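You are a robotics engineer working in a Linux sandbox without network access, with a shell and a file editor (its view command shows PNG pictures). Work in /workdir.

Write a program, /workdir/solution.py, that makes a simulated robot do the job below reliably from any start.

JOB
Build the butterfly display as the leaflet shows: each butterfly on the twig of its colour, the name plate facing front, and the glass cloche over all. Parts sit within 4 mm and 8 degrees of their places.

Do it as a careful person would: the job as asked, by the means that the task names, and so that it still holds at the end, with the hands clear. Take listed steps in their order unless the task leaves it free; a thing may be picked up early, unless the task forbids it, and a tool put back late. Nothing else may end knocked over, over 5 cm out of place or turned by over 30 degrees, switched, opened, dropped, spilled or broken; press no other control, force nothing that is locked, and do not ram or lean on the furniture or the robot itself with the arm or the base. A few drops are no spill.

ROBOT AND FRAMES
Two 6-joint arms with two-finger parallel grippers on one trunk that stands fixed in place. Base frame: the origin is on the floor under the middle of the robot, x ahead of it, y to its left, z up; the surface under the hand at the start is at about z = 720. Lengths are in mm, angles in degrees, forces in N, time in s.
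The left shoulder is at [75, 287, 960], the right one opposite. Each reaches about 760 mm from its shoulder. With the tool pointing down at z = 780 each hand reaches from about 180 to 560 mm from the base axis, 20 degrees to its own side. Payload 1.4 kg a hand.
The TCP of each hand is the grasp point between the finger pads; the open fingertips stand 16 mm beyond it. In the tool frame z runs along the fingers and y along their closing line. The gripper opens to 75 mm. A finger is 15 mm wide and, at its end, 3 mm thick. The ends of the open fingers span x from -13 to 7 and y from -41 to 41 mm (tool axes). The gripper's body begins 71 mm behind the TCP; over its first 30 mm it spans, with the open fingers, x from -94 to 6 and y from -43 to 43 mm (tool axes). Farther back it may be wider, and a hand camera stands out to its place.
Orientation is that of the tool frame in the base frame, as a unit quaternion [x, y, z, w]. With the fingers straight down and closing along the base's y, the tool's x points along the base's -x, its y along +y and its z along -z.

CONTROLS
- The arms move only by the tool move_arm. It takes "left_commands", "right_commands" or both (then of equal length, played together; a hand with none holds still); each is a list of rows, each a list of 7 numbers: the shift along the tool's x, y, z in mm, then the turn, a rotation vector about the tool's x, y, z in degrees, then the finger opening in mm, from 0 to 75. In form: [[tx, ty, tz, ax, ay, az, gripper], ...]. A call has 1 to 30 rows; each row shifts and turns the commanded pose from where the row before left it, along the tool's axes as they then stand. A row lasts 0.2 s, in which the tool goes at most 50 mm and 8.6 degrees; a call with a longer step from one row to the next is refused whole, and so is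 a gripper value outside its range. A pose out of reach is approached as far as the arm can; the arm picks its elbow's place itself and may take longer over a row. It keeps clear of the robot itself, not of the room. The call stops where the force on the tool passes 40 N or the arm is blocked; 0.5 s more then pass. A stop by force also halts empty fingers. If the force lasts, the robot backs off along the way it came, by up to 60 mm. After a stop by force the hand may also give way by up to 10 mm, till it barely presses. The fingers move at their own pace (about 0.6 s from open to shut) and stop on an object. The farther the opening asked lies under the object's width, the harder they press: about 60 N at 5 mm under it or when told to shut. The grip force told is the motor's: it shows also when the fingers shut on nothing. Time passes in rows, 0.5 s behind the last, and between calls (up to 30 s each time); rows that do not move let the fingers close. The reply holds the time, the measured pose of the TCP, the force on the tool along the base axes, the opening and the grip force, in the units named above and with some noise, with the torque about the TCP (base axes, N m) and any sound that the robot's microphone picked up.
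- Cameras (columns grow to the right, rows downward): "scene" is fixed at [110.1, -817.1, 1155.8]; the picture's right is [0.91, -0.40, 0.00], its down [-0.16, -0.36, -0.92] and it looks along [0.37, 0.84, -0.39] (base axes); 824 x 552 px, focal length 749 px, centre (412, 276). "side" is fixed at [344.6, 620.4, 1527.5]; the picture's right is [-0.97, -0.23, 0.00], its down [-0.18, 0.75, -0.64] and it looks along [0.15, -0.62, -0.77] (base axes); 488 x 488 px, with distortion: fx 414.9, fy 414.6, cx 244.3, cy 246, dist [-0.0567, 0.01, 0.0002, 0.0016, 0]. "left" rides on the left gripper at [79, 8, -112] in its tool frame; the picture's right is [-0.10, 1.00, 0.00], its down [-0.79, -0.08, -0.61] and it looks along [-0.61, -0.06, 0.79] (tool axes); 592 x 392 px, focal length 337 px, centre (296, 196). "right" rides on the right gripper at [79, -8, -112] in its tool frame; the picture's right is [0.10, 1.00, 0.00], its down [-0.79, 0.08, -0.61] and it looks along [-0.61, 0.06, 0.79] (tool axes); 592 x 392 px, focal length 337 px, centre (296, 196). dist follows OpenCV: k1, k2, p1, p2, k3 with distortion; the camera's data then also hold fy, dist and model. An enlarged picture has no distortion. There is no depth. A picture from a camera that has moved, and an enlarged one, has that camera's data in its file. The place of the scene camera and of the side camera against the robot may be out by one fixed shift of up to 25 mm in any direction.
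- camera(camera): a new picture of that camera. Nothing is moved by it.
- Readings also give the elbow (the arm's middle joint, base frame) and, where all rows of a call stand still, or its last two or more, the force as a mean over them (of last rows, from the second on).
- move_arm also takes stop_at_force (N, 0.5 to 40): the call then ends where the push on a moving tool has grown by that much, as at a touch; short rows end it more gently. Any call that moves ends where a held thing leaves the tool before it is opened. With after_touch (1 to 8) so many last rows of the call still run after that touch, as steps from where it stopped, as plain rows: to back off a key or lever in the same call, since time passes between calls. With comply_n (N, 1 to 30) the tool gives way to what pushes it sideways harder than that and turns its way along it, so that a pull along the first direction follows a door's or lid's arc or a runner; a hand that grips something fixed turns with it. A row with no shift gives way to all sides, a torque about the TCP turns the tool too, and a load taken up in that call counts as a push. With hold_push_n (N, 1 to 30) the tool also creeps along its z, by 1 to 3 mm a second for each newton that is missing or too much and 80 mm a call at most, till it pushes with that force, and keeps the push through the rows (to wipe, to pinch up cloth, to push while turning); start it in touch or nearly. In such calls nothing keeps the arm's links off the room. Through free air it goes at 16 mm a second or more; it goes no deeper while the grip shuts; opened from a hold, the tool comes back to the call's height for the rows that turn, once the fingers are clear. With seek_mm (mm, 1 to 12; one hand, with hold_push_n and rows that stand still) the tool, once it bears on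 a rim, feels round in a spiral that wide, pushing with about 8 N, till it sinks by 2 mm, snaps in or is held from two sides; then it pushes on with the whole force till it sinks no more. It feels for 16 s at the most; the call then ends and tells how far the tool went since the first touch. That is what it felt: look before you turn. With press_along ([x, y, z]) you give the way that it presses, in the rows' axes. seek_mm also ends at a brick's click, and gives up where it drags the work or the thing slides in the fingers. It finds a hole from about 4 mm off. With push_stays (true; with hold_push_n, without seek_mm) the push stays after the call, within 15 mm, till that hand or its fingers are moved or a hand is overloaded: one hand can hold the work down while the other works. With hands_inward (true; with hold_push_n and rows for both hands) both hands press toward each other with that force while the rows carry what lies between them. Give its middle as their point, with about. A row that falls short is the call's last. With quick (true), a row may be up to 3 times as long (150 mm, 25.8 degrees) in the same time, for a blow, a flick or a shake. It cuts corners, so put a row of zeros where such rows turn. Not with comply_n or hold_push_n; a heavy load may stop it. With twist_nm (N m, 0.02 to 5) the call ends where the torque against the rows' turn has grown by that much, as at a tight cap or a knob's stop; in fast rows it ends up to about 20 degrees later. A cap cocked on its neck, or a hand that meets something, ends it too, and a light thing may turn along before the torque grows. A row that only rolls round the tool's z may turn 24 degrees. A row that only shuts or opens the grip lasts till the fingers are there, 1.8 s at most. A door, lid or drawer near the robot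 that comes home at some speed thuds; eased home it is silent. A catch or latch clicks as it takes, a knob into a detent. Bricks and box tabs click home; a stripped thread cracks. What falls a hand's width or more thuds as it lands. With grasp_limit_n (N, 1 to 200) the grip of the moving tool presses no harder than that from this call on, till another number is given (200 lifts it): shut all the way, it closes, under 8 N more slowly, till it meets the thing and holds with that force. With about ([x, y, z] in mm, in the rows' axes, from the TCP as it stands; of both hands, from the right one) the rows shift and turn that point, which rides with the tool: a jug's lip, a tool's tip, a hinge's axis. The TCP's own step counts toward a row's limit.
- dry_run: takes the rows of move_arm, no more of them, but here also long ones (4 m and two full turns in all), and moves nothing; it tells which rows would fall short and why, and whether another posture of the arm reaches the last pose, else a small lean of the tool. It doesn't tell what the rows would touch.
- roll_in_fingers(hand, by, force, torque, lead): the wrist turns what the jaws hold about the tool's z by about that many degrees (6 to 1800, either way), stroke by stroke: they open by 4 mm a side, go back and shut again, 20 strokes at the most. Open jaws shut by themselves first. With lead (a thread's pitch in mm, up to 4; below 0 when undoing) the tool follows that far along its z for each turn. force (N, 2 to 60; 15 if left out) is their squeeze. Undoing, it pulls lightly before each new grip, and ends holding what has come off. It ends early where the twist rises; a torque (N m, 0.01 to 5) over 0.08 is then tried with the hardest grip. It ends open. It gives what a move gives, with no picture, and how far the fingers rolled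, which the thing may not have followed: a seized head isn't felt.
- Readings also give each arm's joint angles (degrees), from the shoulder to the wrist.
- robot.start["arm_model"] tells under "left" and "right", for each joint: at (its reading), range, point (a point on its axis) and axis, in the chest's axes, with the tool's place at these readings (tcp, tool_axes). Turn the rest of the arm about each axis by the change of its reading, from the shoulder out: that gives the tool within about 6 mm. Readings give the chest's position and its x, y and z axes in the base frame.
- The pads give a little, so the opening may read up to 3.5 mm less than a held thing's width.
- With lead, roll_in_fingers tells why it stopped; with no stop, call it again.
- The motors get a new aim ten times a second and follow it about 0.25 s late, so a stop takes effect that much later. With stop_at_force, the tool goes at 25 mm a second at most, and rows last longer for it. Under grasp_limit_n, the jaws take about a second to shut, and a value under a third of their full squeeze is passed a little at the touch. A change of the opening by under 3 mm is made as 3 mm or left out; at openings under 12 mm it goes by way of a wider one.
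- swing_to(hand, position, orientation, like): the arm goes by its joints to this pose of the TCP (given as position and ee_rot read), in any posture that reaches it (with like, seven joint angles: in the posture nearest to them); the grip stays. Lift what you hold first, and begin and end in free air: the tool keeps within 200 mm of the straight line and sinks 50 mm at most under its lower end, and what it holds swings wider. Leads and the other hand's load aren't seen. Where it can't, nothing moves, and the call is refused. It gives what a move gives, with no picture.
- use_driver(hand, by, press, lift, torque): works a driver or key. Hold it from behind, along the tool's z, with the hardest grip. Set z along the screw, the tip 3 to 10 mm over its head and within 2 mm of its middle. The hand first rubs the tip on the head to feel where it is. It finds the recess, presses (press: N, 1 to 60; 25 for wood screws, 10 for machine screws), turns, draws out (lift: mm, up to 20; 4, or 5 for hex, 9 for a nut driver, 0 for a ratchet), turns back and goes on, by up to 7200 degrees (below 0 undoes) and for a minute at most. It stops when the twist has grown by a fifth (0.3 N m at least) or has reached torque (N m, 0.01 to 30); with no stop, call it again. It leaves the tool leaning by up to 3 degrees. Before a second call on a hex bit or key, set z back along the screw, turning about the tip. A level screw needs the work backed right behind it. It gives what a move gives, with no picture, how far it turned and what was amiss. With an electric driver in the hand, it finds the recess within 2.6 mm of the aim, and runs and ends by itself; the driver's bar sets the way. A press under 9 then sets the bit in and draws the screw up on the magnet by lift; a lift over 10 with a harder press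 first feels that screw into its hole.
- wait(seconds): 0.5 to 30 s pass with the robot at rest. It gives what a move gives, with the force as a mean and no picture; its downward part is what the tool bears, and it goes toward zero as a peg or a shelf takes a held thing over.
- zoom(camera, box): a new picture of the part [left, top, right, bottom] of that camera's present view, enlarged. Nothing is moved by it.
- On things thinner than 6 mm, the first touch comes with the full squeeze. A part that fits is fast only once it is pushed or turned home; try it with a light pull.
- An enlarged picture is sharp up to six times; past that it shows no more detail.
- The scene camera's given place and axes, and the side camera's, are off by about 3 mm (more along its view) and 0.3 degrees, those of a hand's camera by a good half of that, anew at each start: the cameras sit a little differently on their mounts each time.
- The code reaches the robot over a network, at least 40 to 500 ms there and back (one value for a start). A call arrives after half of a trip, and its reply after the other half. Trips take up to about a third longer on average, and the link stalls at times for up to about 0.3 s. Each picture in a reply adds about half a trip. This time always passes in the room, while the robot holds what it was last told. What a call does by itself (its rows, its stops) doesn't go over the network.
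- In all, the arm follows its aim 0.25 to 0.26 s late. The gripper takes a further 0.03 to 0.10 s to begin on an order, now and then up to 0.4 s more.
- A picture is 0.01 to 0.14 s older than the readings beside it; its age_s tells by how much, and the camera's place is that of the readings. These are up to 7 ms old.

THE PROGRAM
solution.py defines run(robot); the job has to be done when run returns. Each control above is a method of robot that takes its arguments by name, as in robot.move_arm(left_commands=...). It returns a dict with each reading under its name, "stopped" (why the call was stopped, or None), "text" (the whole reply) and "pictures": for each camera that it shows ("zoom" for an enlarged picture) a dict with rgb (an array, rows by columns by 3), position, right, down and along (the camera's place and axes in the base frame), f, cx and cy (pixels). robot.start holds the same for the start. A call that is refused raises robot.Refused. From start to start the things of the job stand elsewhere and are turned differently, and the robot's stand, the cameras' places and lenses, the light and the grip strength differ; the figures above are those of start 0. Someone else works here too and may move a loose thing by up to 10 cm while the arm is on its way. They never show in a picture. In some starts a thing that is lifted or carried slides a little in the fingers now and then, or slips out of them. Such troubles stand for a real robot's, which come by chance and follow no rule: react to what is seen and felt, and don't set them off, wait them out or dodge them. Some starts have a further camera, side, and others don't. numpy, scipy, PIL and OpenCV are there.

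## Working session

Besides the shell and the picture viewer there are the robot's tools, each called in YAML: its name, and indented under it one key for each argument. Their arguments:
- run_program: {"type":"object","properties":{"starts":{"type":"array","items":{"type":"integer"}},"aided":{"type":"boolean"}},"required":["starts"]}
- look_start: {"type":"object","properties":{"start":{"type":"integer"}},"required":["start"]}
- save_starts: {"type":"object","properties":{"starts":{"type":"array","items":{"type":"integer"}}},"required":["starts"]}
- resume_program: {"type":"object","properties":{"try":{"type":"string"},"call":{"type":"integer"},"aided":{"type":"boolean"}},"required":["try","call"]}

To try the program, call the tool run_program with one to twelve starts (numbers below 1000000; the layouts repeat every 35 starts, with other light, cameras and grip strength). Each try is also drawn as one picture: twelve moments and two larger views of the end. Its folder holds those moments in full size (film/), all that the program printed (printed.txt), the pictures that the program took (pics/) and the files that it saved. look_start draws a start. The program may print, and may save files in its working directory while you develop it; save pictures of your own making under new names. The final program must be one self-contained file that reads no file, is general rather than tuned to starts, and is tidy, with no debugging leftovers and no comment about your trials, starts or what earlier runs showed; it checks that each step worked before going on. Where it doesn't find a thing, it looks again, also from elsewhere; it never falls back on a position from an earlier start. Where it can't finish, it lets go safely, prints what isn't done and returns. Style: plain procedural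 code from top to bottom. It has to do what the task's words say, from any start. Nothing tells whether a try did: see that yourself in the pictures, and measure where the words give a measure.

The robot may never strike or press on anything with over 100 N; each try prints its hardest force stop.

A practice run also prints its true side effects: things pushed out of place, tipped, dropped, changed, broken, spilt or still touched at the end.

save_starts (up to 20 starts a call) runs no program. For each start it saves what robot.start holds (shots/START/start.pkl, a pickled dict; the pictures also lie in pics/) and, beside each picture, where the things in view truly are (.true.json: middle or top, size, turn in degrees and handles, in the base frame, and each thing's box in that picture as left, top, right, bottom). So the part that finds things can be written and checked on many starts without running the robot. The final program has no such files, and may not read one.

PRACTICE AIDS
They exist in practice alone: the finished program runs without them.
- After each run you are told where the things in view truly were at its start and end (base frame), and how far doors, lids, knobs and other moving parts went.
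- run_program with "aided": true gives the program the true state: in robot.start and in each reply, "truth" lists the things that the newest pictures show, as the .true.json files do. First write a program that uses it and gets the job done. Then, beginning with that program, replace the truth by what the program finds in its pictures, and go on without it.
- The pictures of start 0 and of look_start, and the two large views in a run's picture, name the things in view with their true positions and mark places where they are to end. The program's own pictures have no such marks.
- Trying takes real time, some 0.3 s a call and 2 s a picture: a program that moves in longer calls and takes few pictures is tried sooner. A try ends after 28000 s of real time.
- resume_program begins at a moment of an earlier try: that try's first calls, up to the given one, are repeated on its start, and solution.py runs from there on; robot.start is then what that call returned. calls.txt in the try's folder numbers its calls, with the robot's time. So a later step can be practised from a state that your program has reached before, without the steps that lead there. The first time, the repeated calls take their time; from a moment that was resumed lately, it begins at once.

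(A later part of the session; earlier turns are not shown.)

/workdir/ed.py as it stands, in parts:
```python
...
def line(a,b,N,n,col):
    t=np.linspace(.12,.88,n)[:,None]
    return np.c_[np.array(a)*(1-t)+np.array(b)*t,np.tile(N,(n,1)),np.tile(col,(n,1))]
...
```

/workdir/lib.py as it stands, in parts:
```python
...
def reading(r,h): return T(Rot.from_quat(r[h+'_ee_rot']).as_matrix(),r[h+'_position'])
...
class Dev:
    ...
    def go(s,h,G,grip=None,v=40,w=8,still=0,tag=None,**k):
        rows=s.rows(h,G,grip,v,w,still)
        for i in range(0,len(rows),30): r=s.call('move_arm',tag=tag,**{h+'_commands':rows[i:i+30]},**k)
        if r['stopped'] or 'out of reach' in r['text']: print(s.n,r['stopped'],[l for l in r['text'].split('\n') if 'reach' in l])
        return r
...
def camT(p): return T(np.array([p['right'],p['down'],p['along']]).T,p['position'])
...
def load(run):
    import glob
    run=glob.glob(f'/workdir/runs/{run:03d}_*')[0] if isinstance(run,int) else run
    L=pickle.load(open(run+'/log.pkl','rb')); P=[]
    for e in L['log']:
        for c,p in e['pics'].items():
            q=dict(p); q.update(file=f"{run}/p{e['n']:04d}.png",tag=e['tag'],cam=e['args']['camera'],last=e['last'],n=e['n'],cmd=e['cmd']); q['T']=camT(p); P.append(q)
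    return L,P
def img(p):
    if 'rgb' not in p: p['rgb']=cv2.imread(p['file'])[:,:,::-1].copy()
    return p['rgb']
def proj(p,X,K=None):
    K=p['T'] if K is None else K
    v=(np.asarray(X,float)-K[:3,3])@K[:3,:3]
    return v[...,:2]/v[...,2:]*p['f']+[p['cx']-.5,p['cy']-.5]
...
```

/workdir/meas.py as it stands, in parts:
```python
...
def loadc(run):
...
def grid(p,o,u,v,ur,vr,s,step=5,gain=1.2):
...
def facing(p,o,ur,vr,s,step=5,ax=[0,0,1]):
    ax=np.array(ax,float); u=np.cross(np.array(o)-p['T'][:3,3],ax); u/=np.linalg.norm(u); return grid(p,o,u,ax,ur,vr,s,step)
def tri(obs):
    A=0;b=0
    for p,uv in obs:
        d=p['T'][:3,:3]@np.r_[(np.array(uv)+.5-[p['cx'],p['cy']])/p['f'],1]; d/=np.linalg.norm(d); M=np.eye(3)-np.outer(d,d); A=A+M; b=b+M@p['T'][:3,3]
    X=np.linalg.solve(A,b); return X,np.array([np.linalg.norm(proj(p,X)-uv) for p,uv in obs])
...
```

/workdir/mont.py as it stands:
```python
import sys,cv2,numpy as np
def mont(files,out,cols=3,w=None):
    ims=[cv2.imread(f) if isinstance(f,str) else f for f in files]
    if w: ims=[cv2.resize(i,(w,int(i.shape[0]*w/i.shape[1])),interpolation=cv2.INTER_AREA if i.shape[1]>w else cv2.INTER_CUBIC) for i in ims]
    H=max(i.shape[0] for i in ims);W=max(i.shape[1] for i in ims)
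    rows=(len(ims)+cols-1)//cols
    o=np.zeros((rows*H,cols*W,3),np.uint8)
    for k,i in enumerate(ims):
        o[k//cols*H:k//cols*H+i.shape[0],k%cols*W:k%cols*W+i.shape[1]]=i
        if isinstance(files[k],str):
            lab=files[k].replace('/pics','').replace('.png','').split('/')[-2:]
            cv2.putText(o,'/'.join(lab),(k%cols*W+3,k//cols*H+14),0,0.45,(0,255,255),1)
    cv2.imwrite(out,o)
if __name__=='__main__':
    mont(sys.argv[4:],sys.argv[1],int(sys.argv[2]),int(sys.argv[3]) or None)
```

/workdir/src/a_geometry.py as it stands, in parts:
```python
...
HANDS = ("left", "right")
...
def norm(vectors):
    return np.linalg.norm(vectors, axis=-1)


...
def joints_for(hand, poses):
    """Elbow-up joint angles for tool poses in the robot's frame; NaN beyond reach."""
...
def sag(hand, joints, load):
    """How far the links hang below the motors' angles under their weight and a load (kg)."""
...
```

View /workdir/v/a.png

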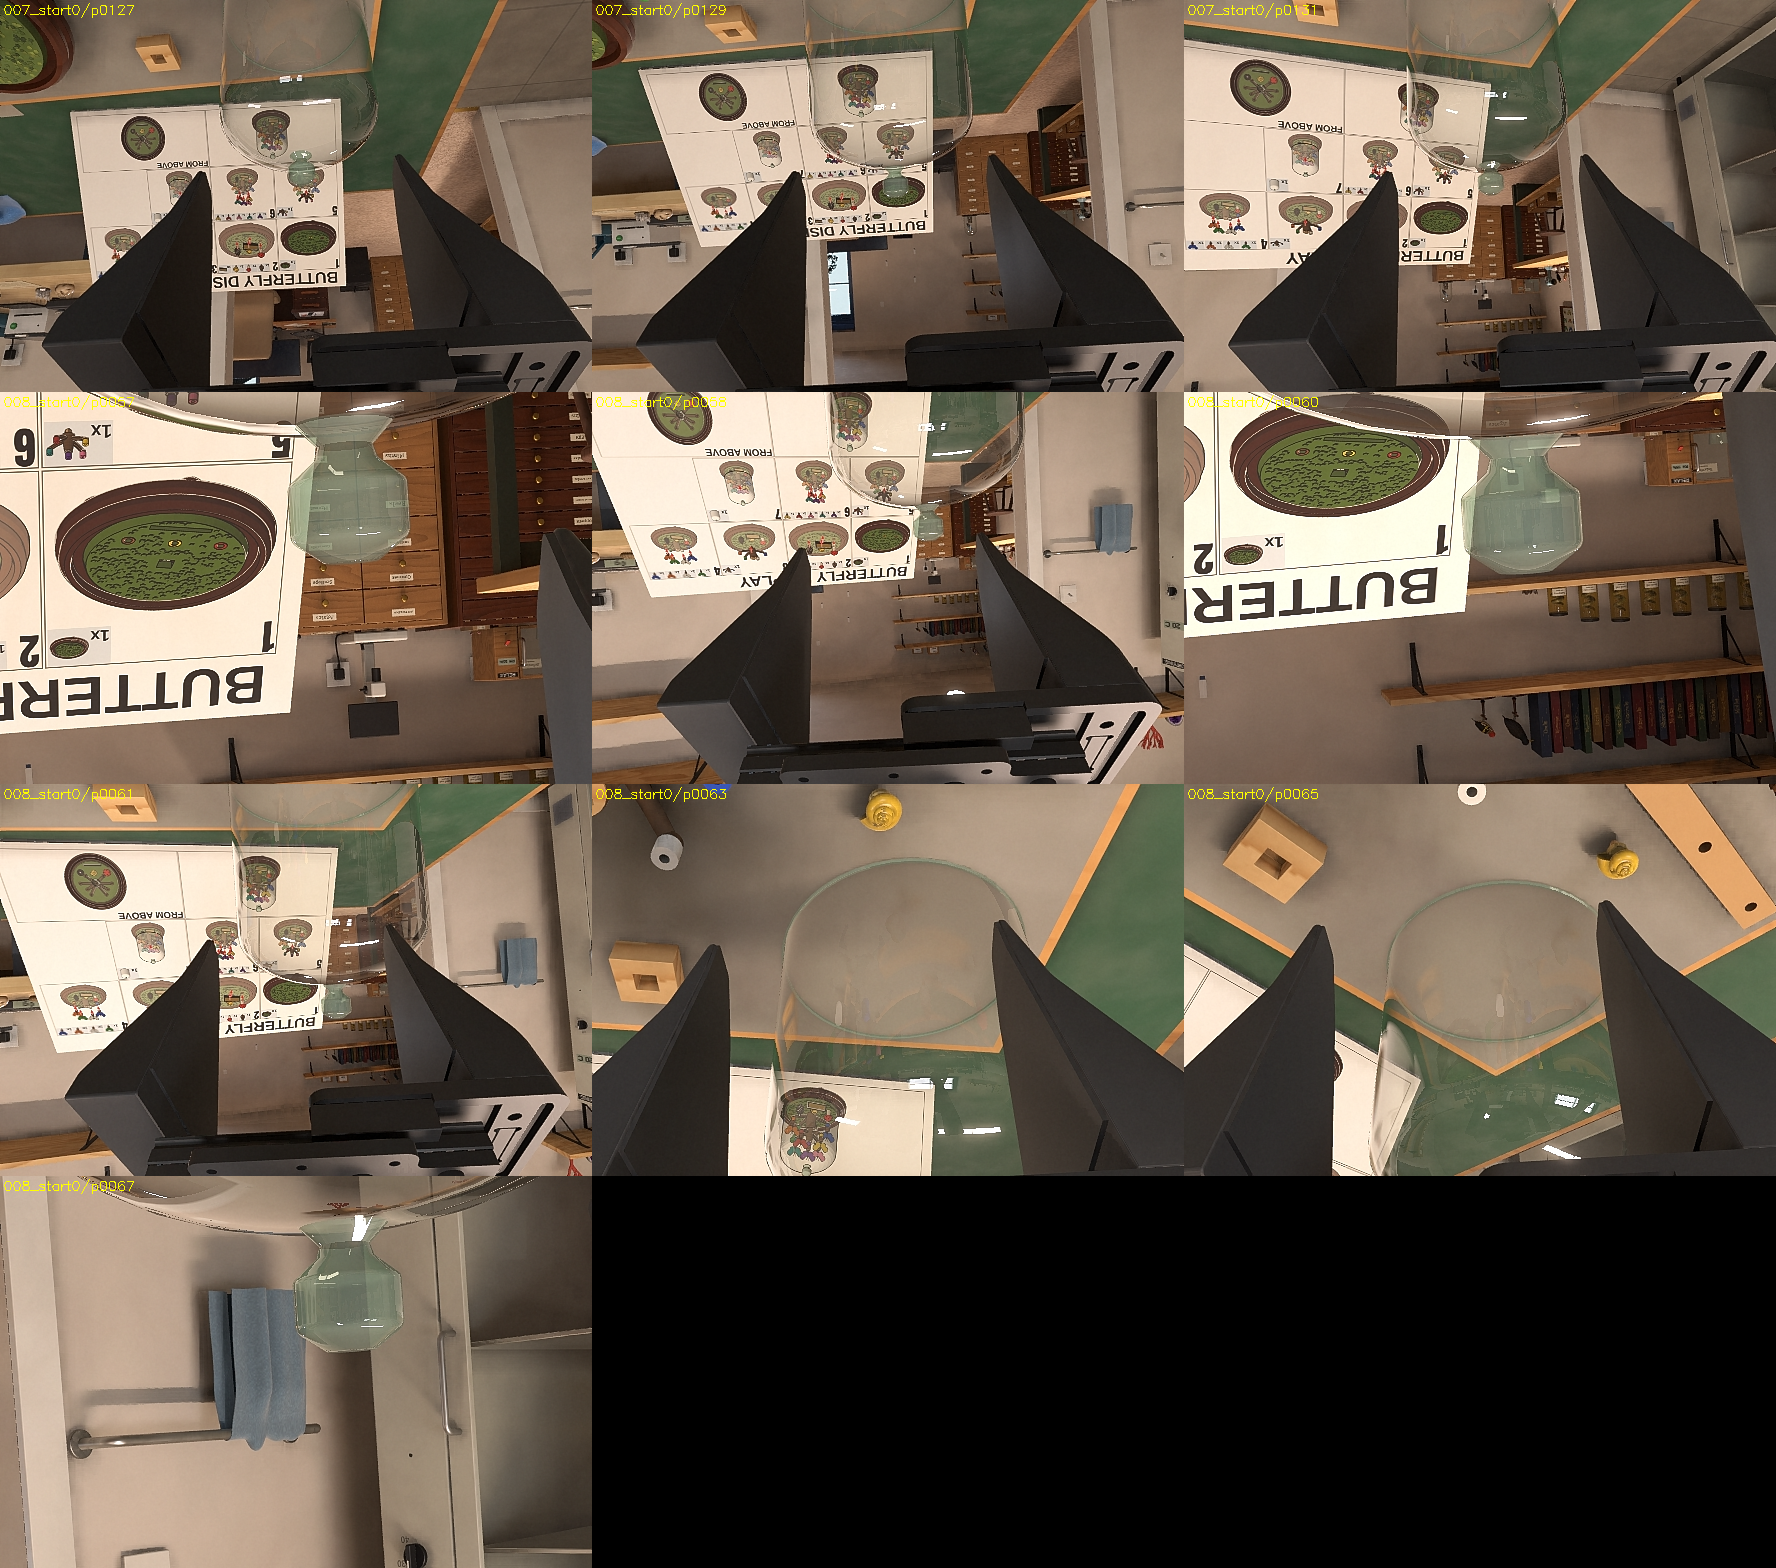

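View /workdir/v/b.png

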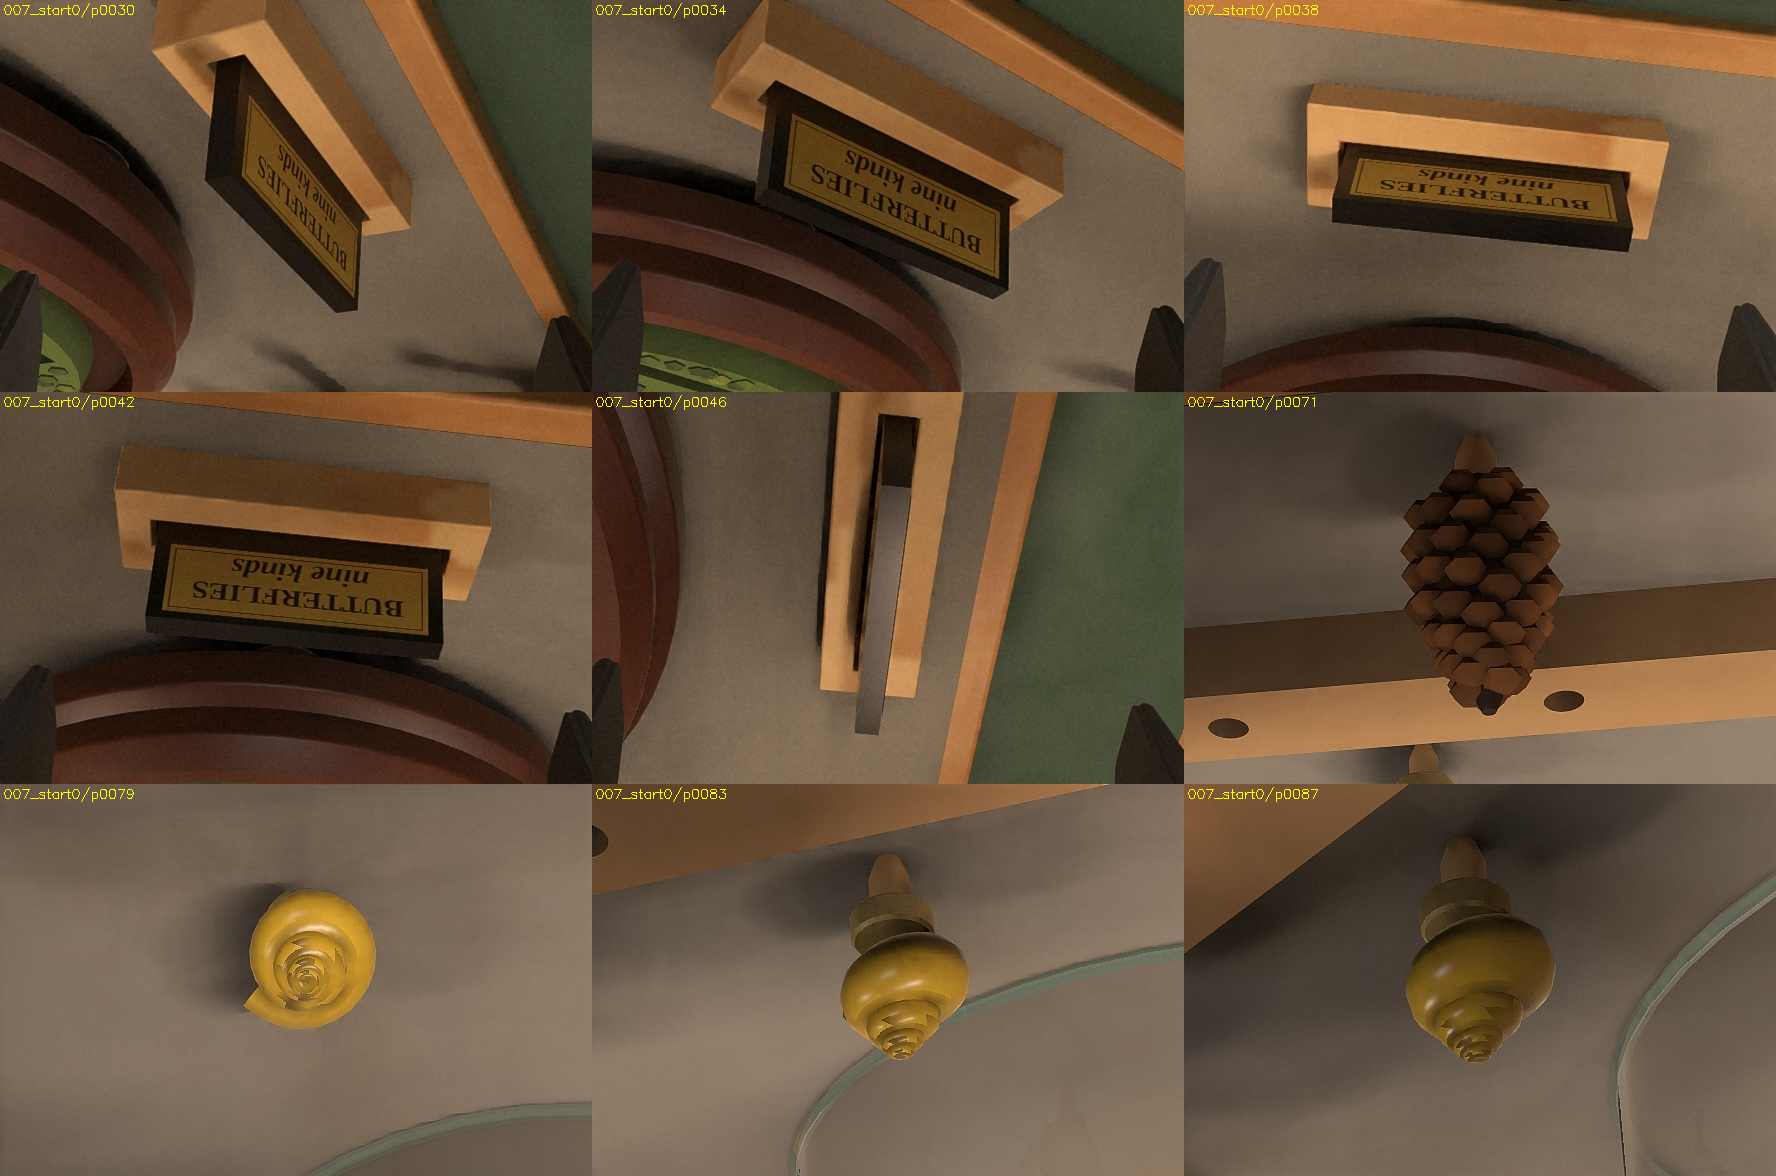

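```bash
cd /workdir && cat > t.py <<'E'
from meas import *
P=loadc(7); Q=loadc(8)
k,e=tri([(Q[57],(350,120)),(Q[60],(338,125)),(Q[67],(348,128))]); print('knob',k,e,[Q[n]['T'][:3,3] for n in (57,60,67)])
ims=[facing(Q[n],[k[0],k[1],-36],(-30,30),(190,260),8) for n in (60,67)]
ims+=[facing(Q[58],[k[0],k[1],-36],(-100,100),(0,260),2.2,step=10)]
ims+=[grid(Q[n],[k[0],k[1],-36],[0,-1,0],[1,0,0],(-100,100),(-100,100),2.8,step=10) for n in (63,)]
s,e=tri([(P[79],(307,195)),(P[83],(309,270)),(P[87],(291,272))]); print('snail top',s,e)
t,e=tri([(P[83],(297,72)),(P[87],(279,55))]); print('snail tip',t,e)
ims+=[facing(P[n],[t[0],t[1],-36],(-16,16),(-4,42),12,step=2) for n in (83,87)]
t,e=tri([(P[71],(305,320)),(P[75],(296,300))]); print(e)
ims+=[cv2.imread(P[n]['file']) for n in (75,59)]
mont(ims,'v/a.png',4)
E
python3 t.py
```

```text
knob [ 56.2  351.29 164.94] [2.79 3.4  0.64] [array([-232.96,  272.17,  197.65]), array([-232.77,  275.05,  149.92]), array([-148.6 ,   97.76,  196.33])]
snail top [-63.87 317.33  -6.02] [1.65 1.03 1.23]
snail tip [-63.37 317.57 -37.08] [1.45 1.62]
[9.33 9.44]
```

View /workdir/v/a.png

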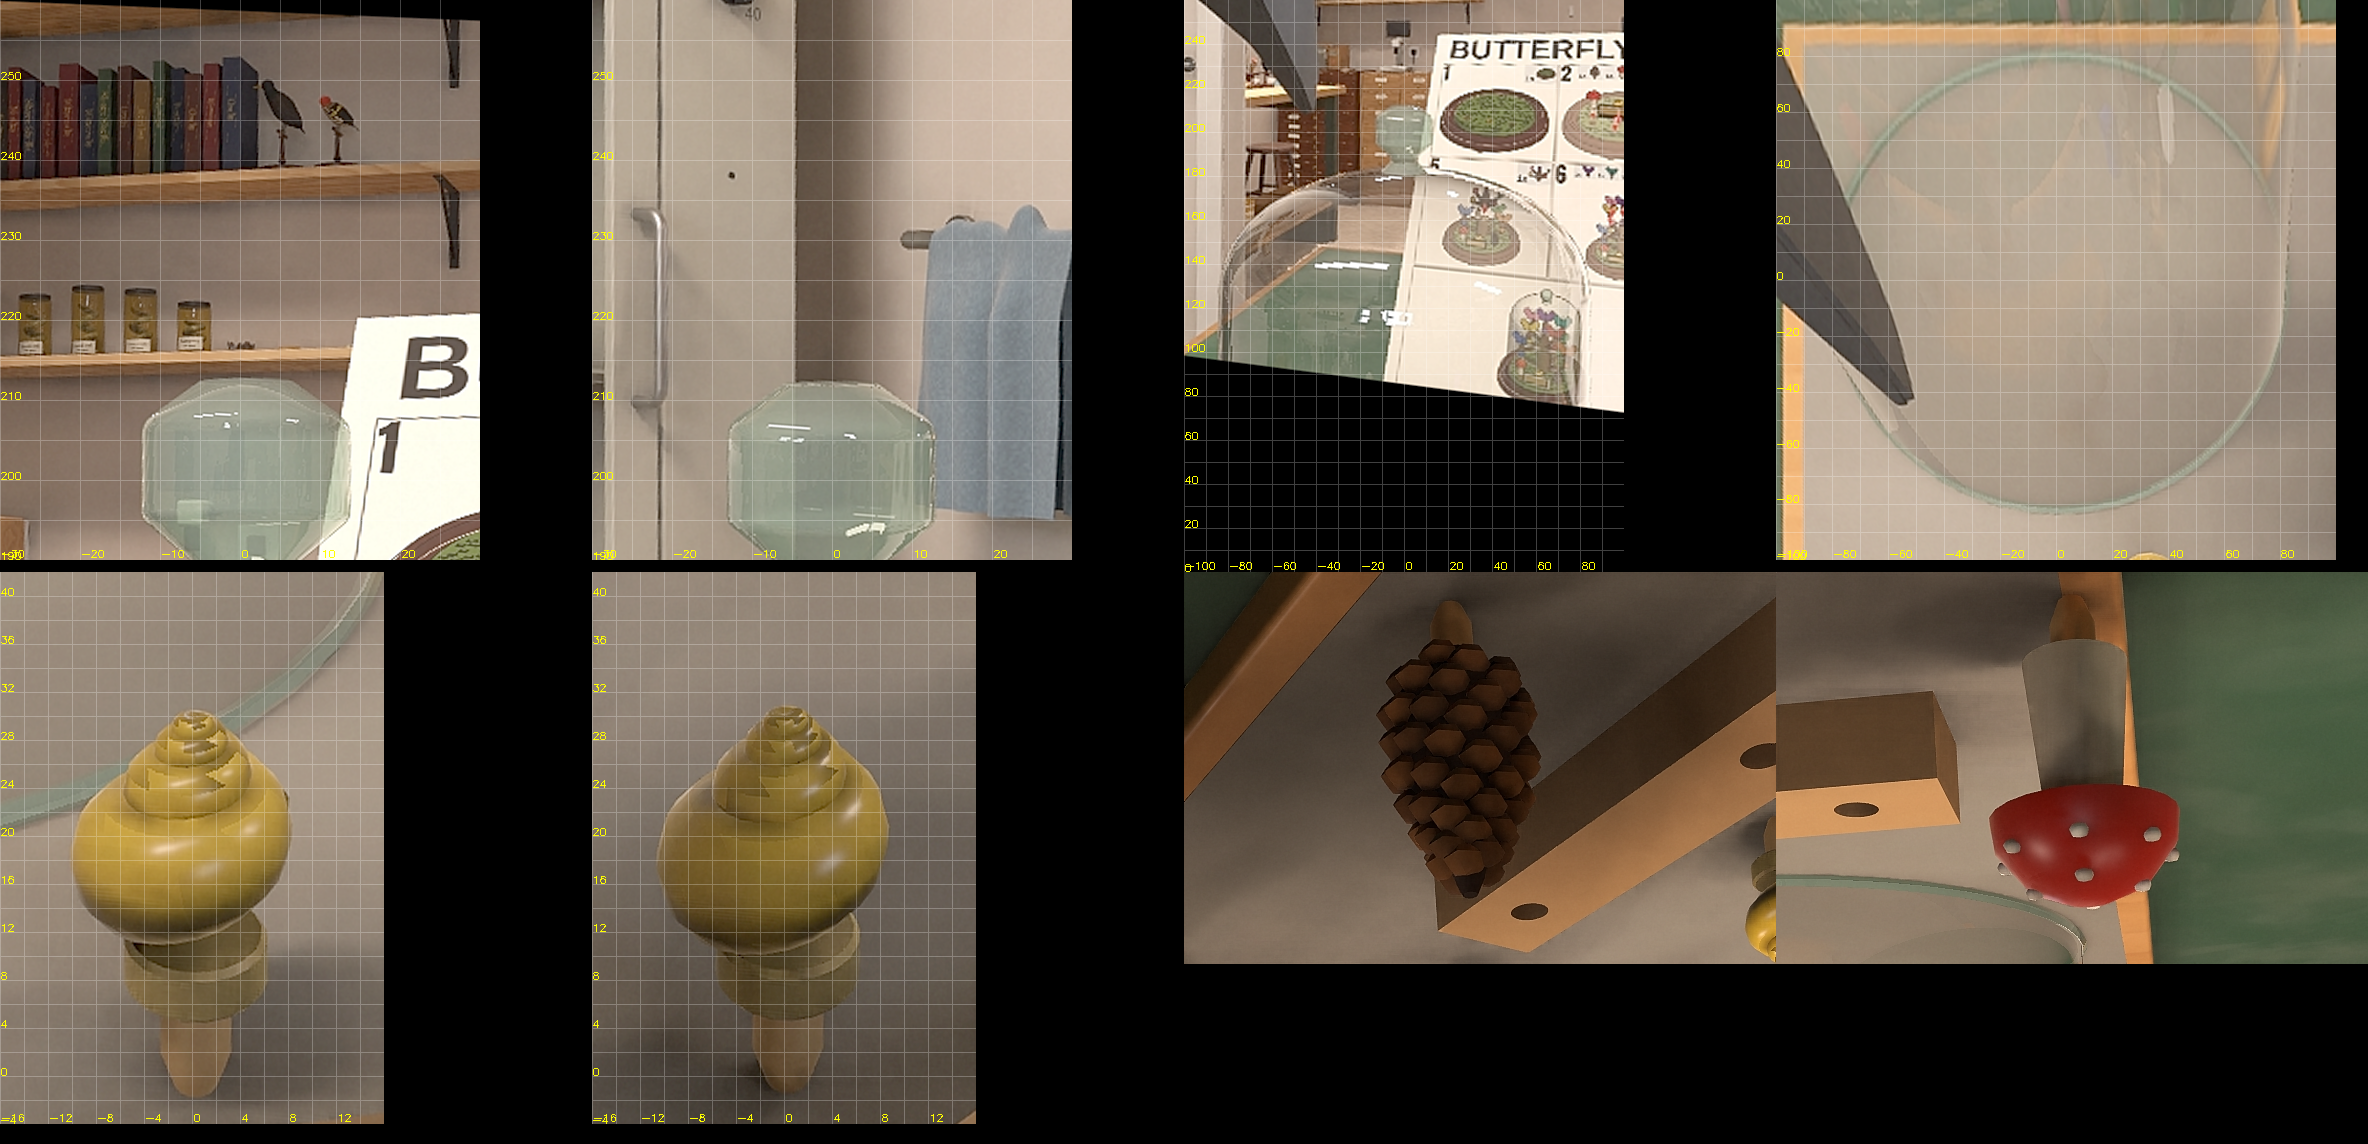

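```bash
cd /workdir
ls shots/0 shots/0/pics; python3 - <<'E'
import sys; sys.path.insert(0,'/workdir')
from mont import mont
import glob,cv2
mont([glob.glob(f'/workdir/shots/{i}/pics/*scene.png')[0] for i in range(20)],'/workdir/v/a.png',5,400)
import pickle,numpy as np
for i in range(25):
    s=pickle.load(open(f'/workdir/shots/{i}/start.pkl','rb')); p=s['pictures']['scene']
    print(i,np.round(p['position']),round(p['f']),p['rgb'].shape[:2],'side' in s['pictures'],round(s['pictures']['left']['f']),s['pictures']['left']['rgb'].shape[:2],np.round(s['left_position']),np.round(s['right_position']))
E
```

```text
shots/0:
pics
start.pkl

shots/0/pics:
000_left.json
000_left.png
000_left.true.json
000_right.json
000_right.png
000_right.true.json
000_scene.json
000_scene.png
000_scene.true.json
000_side.json
000_side.png
000_side.true.json
0 [ 110. -817. 1156.] 749 (552, 824) True 337 (392, 592) [ 256.   90. 1014.] [ 349. -184.  960.]
1 [ 289. -924. 1265.] 688 (552, 824) True 337 (392, 592) [326.  80. 961.] [ 222. -507.  991.]
2 [-105. -762. 1095.] 758 (552, 824) True 337 (392, 592) [284. 431. 960.] [ 237. -495.  960.]
3 [ 403. -889. 1174.] 738 (552, 824) True 337 (392, 592) [303. 140. 961.] [ 268. -458.  959.]
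4 [   16. -1150.  1214.] 758 (552, 824) True 337 (392, 592) [316. 112. 961.] [ 337. -207.  961.]
5 [ -36. -784. 1114.] 758 (552, 824) True 337 (392, 592) [268. 458. 963.] [ 257. -473.  960.]
6 [-162. 1181. 1164.] 758 (552, 824) True 337 (392, 592) [349. 185. 961.] [ 276. -442.  995.]
7 [ 297.  821. 1086.] 697 (552, 824) True 337 (392, 592) [269.  41. 962.] [ 359. -316.  961.]
8 [ 540. -908. 1229.] 721 (552, 824) True 337 (392, 592) [268.  48. 962.] [ 240. -492.  960.]
9 [ 152.  800. 1232.] 673 (552, 824) True 337 (392, 592) [273.   7. 962.] [ 331. -344.  961.]
10 [  80.  870. 1180.] 683 (552, 824) True 337 (392, 592) [305. 132. 961.] [ 267. -456.  958.]
11 [   18. -1180.  1157.] 758 (552, 824) True 337 (392, 592) [306. 133. 992.] [ 334. -211.  990.]
12 [ 666. -842. 1294.] 695 (552, 824) True 337 (392, 592) [283. 434. 998.] [ 238. -489. 1008.]
13 [ 292. -959. 1068.] 735 (552, 824) True 337 (392, 592) [271.  40. 962.] [ 223. -504.  962.]
14 [ 117. -897. 1138.] 758 (552, 824) True 337 (392, 592) [271.  34. 962.] [ 320. -230.  961.]
15 [  36.  709. 1060.] 730 (552, 824) True 337 (392, 592) [267.  54. 962.] [ 217. -509.  960.]
16 [  754. -1192.  1232.] 758 (552, 824) True 337 (392, 592) [274. 448. 959.] [ 371. -191.  960.]
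17 [   37. -1078.  1259.] 758 (552, 824) True 337 (392, 592) [319.  95. 961.] [ 307. -130.  961.]
18 [ -197. -1077.  1156.] 758 (552, 824) True 337 (392, 592) [274. 451. 958.] [ 248. -474. 1009.]
19 [ 363. -963. 1148.] 758 (552, 824) True 337 (392, 592) [316. 111. 961.] [ 243. -489.  960.]
20 [-1.000e+00 -1.214e+03  1.135e+03] 758 (552, 824) True 337 (392, 592) [270.  38. 961.] [ 297. -258. 1019.]
21 [  24.  835. 1183.] 732 (552, 824) True 337 (392, 592) [309. 120. 960.] [ 252. -475. 1010.]
22 [   9. -807. 1205.] 683 (552, 824) True 337 (392, 592) [ 271.   37. 1000.] [ 357. -278.  961.]
23 [  110. -1153.  1313.] 758 (552, 824) True 337 (392, 592) [313. 115. 961.] [ 296. -160. 1025.]
24 [  99. -872. 1162.] 745 (552, 824) True 337 (392, 592) [269.  46. 962.] [ 316. -238. 1025.]
```

View /workdir/v/a.png

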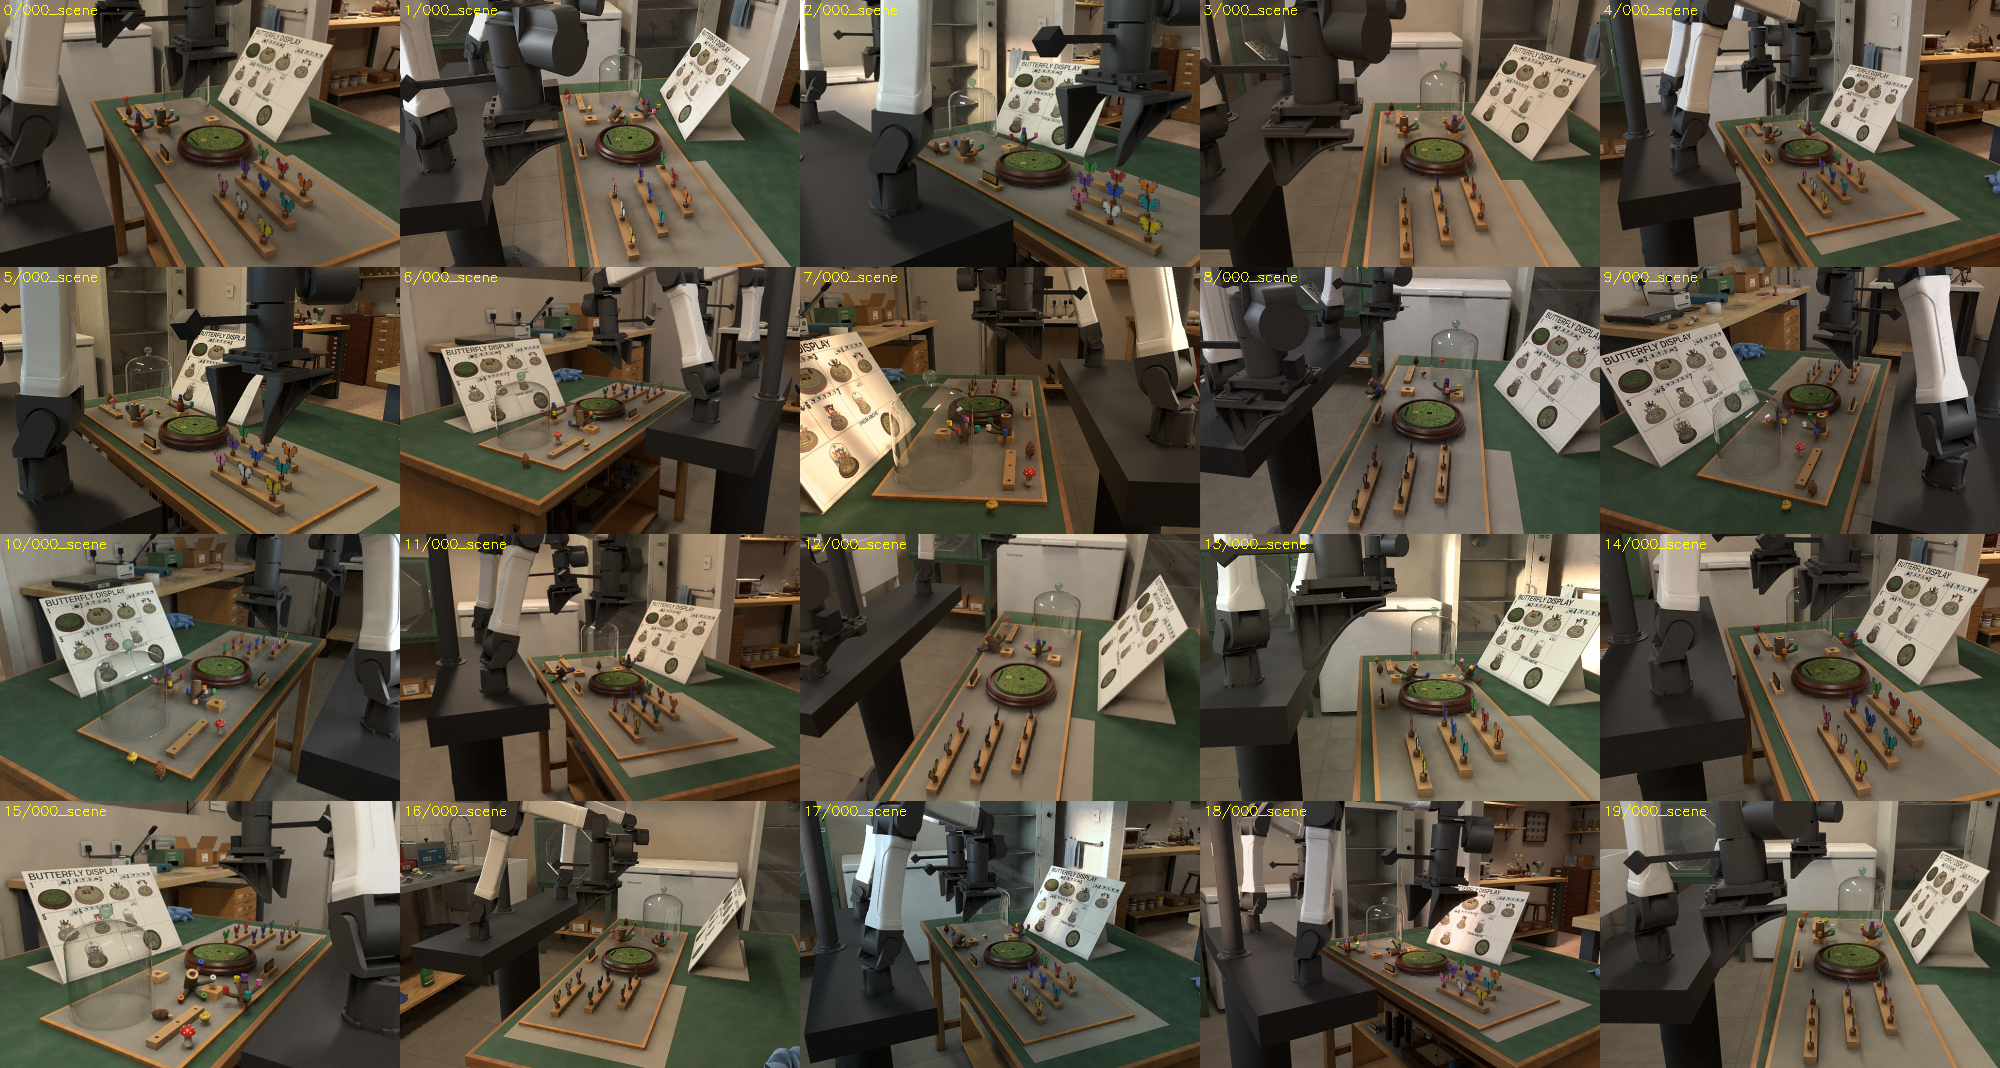

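```bash
cd /workdir && cat > t.py <<'E'
from meas import *
import lib
P=loadc(9); Q=loadc(8); R=loadc(7); S=loadc(6)
A=[p for D in (P,S) for p in D.values() if p['f']<400 and p['cam'] in HANDS]
print(len(A),[p['n'] for p in A])
def orth(P,z,xr,yr,s):
    X,Y=np.meshgrid(np.arange(xr[1],xr[0],-1/s),np.arange(yr[1],yr[0],-1/s),indexing='ij'); G=np.stack([X,Y,0*X+z],-1); out=0; W=1e-9
    for p in P:
        q=proj(p,G).astype('f4'); I=cv2.remap(img(p),q[...,0],q[...,1],cv2.INTER_LINEAR).astype('f4'); d=G-p['T'][:3,3]
        w=((I.max(2)>62)&((d@p['T'][:3,2])>0))*(-d[...,2]/norm(d))**14*(300/norm(d))**4; out=out+I*w[...,None]; W=W+w*1e0
    I=(out/W[...,None]).astype('u1')[:,:,::-1].copy()
    for x in range(int(np.ceil(xr[0]/50))*50,xr[1],50):
        cv2.line(I,(0,int((xr[1]-x)*s)),(12,int((xr[1]-x)*s)),(0,255,255)); cv2.putText(I,str(x),(14,int((xr[1]-x)*s)+4),0,.4,(0,255,255))
    for y in range(int(np.ceil(yr[0]/50))*50,yr[1],50):
        cv2.line(I,(int((yr[1]-y)*s),0),(int((yr[1]-y)*s),12),(0,255,255)); cv2.putText(I,str(y),(int((yr[1]-y)*s)-12,24),0,.4,(0,255,255))
    return I
A+=[Q[63],Q[65],R[127],R[131],R[124],R[91],R[112],R[38],R[5],R[21]]
cv2.imwrite('v/a.png',orth(A,-22,(-220,220),(-600,550),1.7))
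s=pickle.load(open('shots/0/start.pkl','rb')); p=s['pictures']['scene']; K=lib.camT(p)
for uv in [(123,157),(240,487),(240,552),(100,535)]:
    d=K[:3,:3]@np.r_[(np.array(uv)-[p['cx'],p['cy']])/p['f'],1]; print(uv,[(K[:3,3]+d*(z-K[2,3])/d[2]).round() for z in (893,)])
p2=s['pictures']['side']; cv2.imwrite('v/b.png',cv2.resize(p2['rgb'][:,:,::-1],None,fx=2,fy=2))
E
python3 t.py
```

```text
58 [5, 7, 51, 53, 55, 77, 79, 96, 98, 100, 102, 136, 164, 182, 3, 6, 9, 12, 15, 18, 21, 24, 27, 30, 33, 36, 39, 42, 45, 48, 51, 54, 57, 60, 63, 66, 70, 73, 76, 79, 82, 85, 88, 91, 94, 97, 100, 103, 106, 109, 112, 115, 118, 121, 124, 127, 130, 133]
(123, 157) [array([158., 316., 893.])]
(240, 487) [array([ 158., -480.,  893.])]
(240, 552) [array([ 148., -528.,  893.])]
(100, 535) [array([  87., -488.,  893.])]
```

View /workdir/v/a.png

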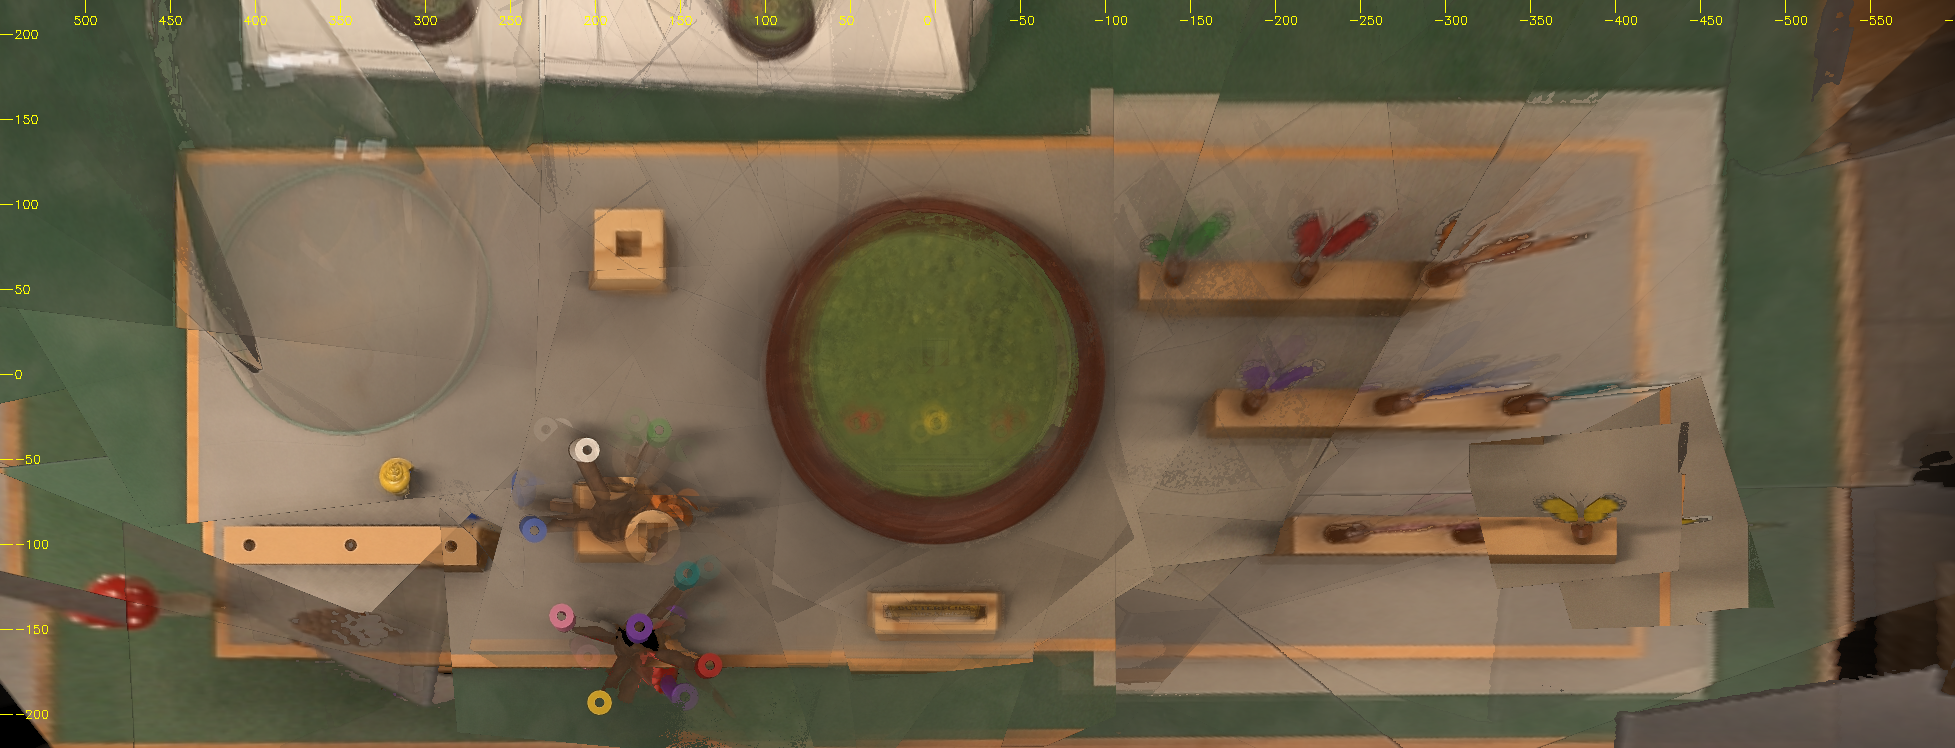

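View /workdir/v/b.png

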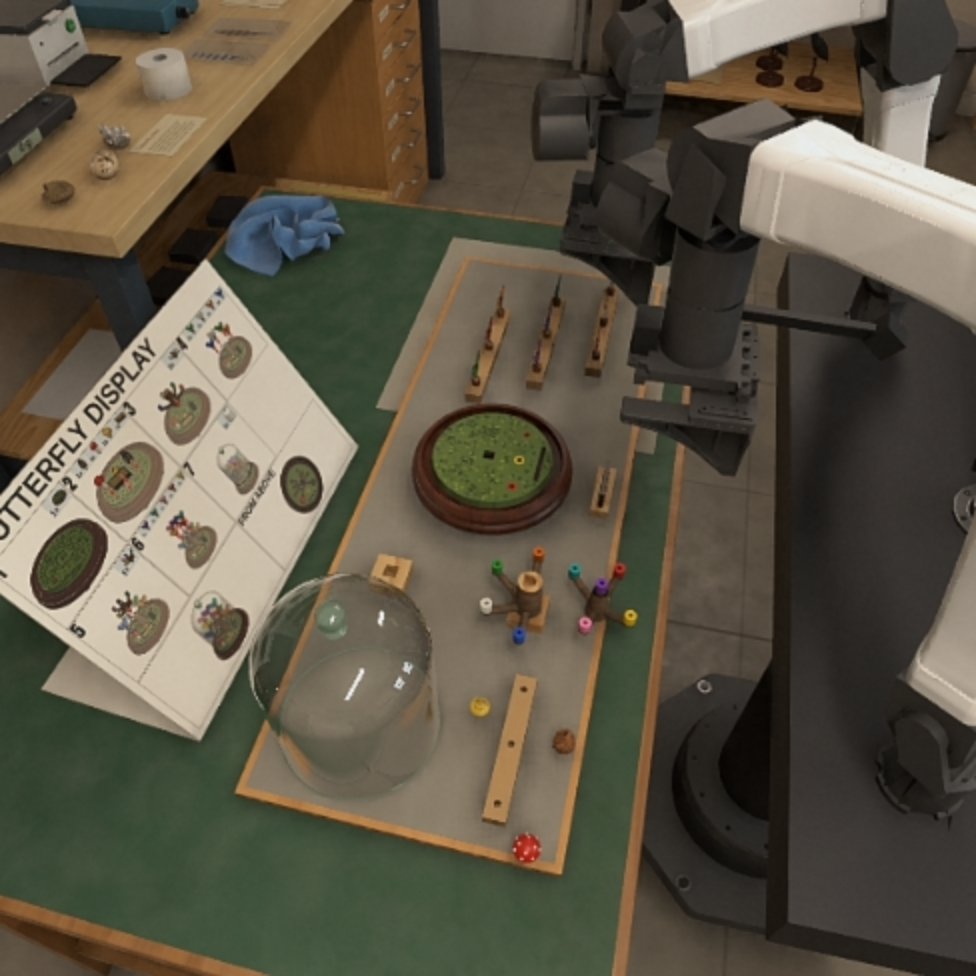

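```bash
cd /workdir
cat > t.py <<'E'
from meas import *
import matplotlib; matplotlib.use('Agg'); import matplotlib.pyplot as plt
fig,ax=plt.subplots(3,6,figsize=(20,10))
for run in (3,4,5,6,7,8,9):
    try: L,_=load(run)
    except Exception as e: continue
    for h in HANDS:
        prev=None
        for e in L['log']:
            if e['name']!='move_arm' or h+'_commands' not in e['args']: continue
            c=joints_for(h,e['cmd'][h]); q=joints_for(h,reading(e['last'],h))
            if prev is not None and not e['stopped']:
                for j in range(6):
                    ax[0,j].plot(np.arcsinh((c-prev[0])[j]*2),(c-q)[j],'.',color='br'[h=='left'],ms=3)
                    if abs((c-prev[0])[j])<1.5:
                        ax[1,j].plot((c-prev[1])[j],(q-prev[1])[j],'.',color='br'[h=='left'],ms=3)
                    if abs((c-prev[0])[j])>3: ax[2,j].plot(sag(h,q,0)[j],(c-q)[j],'.',color='gm'[int((c-prev[0])[j]>0)],ms=3)
            prev=(c,q)
for a in ax.ravel(): a.grid()
for j in range(6): ax[0,j].set_ylim(-2,2); ax[2,j].set_ylim(-2,2)
plt.tight_layout(); plt.savefig('v/a.png',dpi=85)
E
python3 t.py
```

```text
Traceback (most recent call last):
  File "/workdir/t.py", line 2, in <module>
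    import matplotlib; matplotlib.use('Agg'); import matplotlib.pyplot as plt
    ^^^^^^^^^^^^^^^^^
ModuleNotFoundError: No module named 'matplotlib'
```

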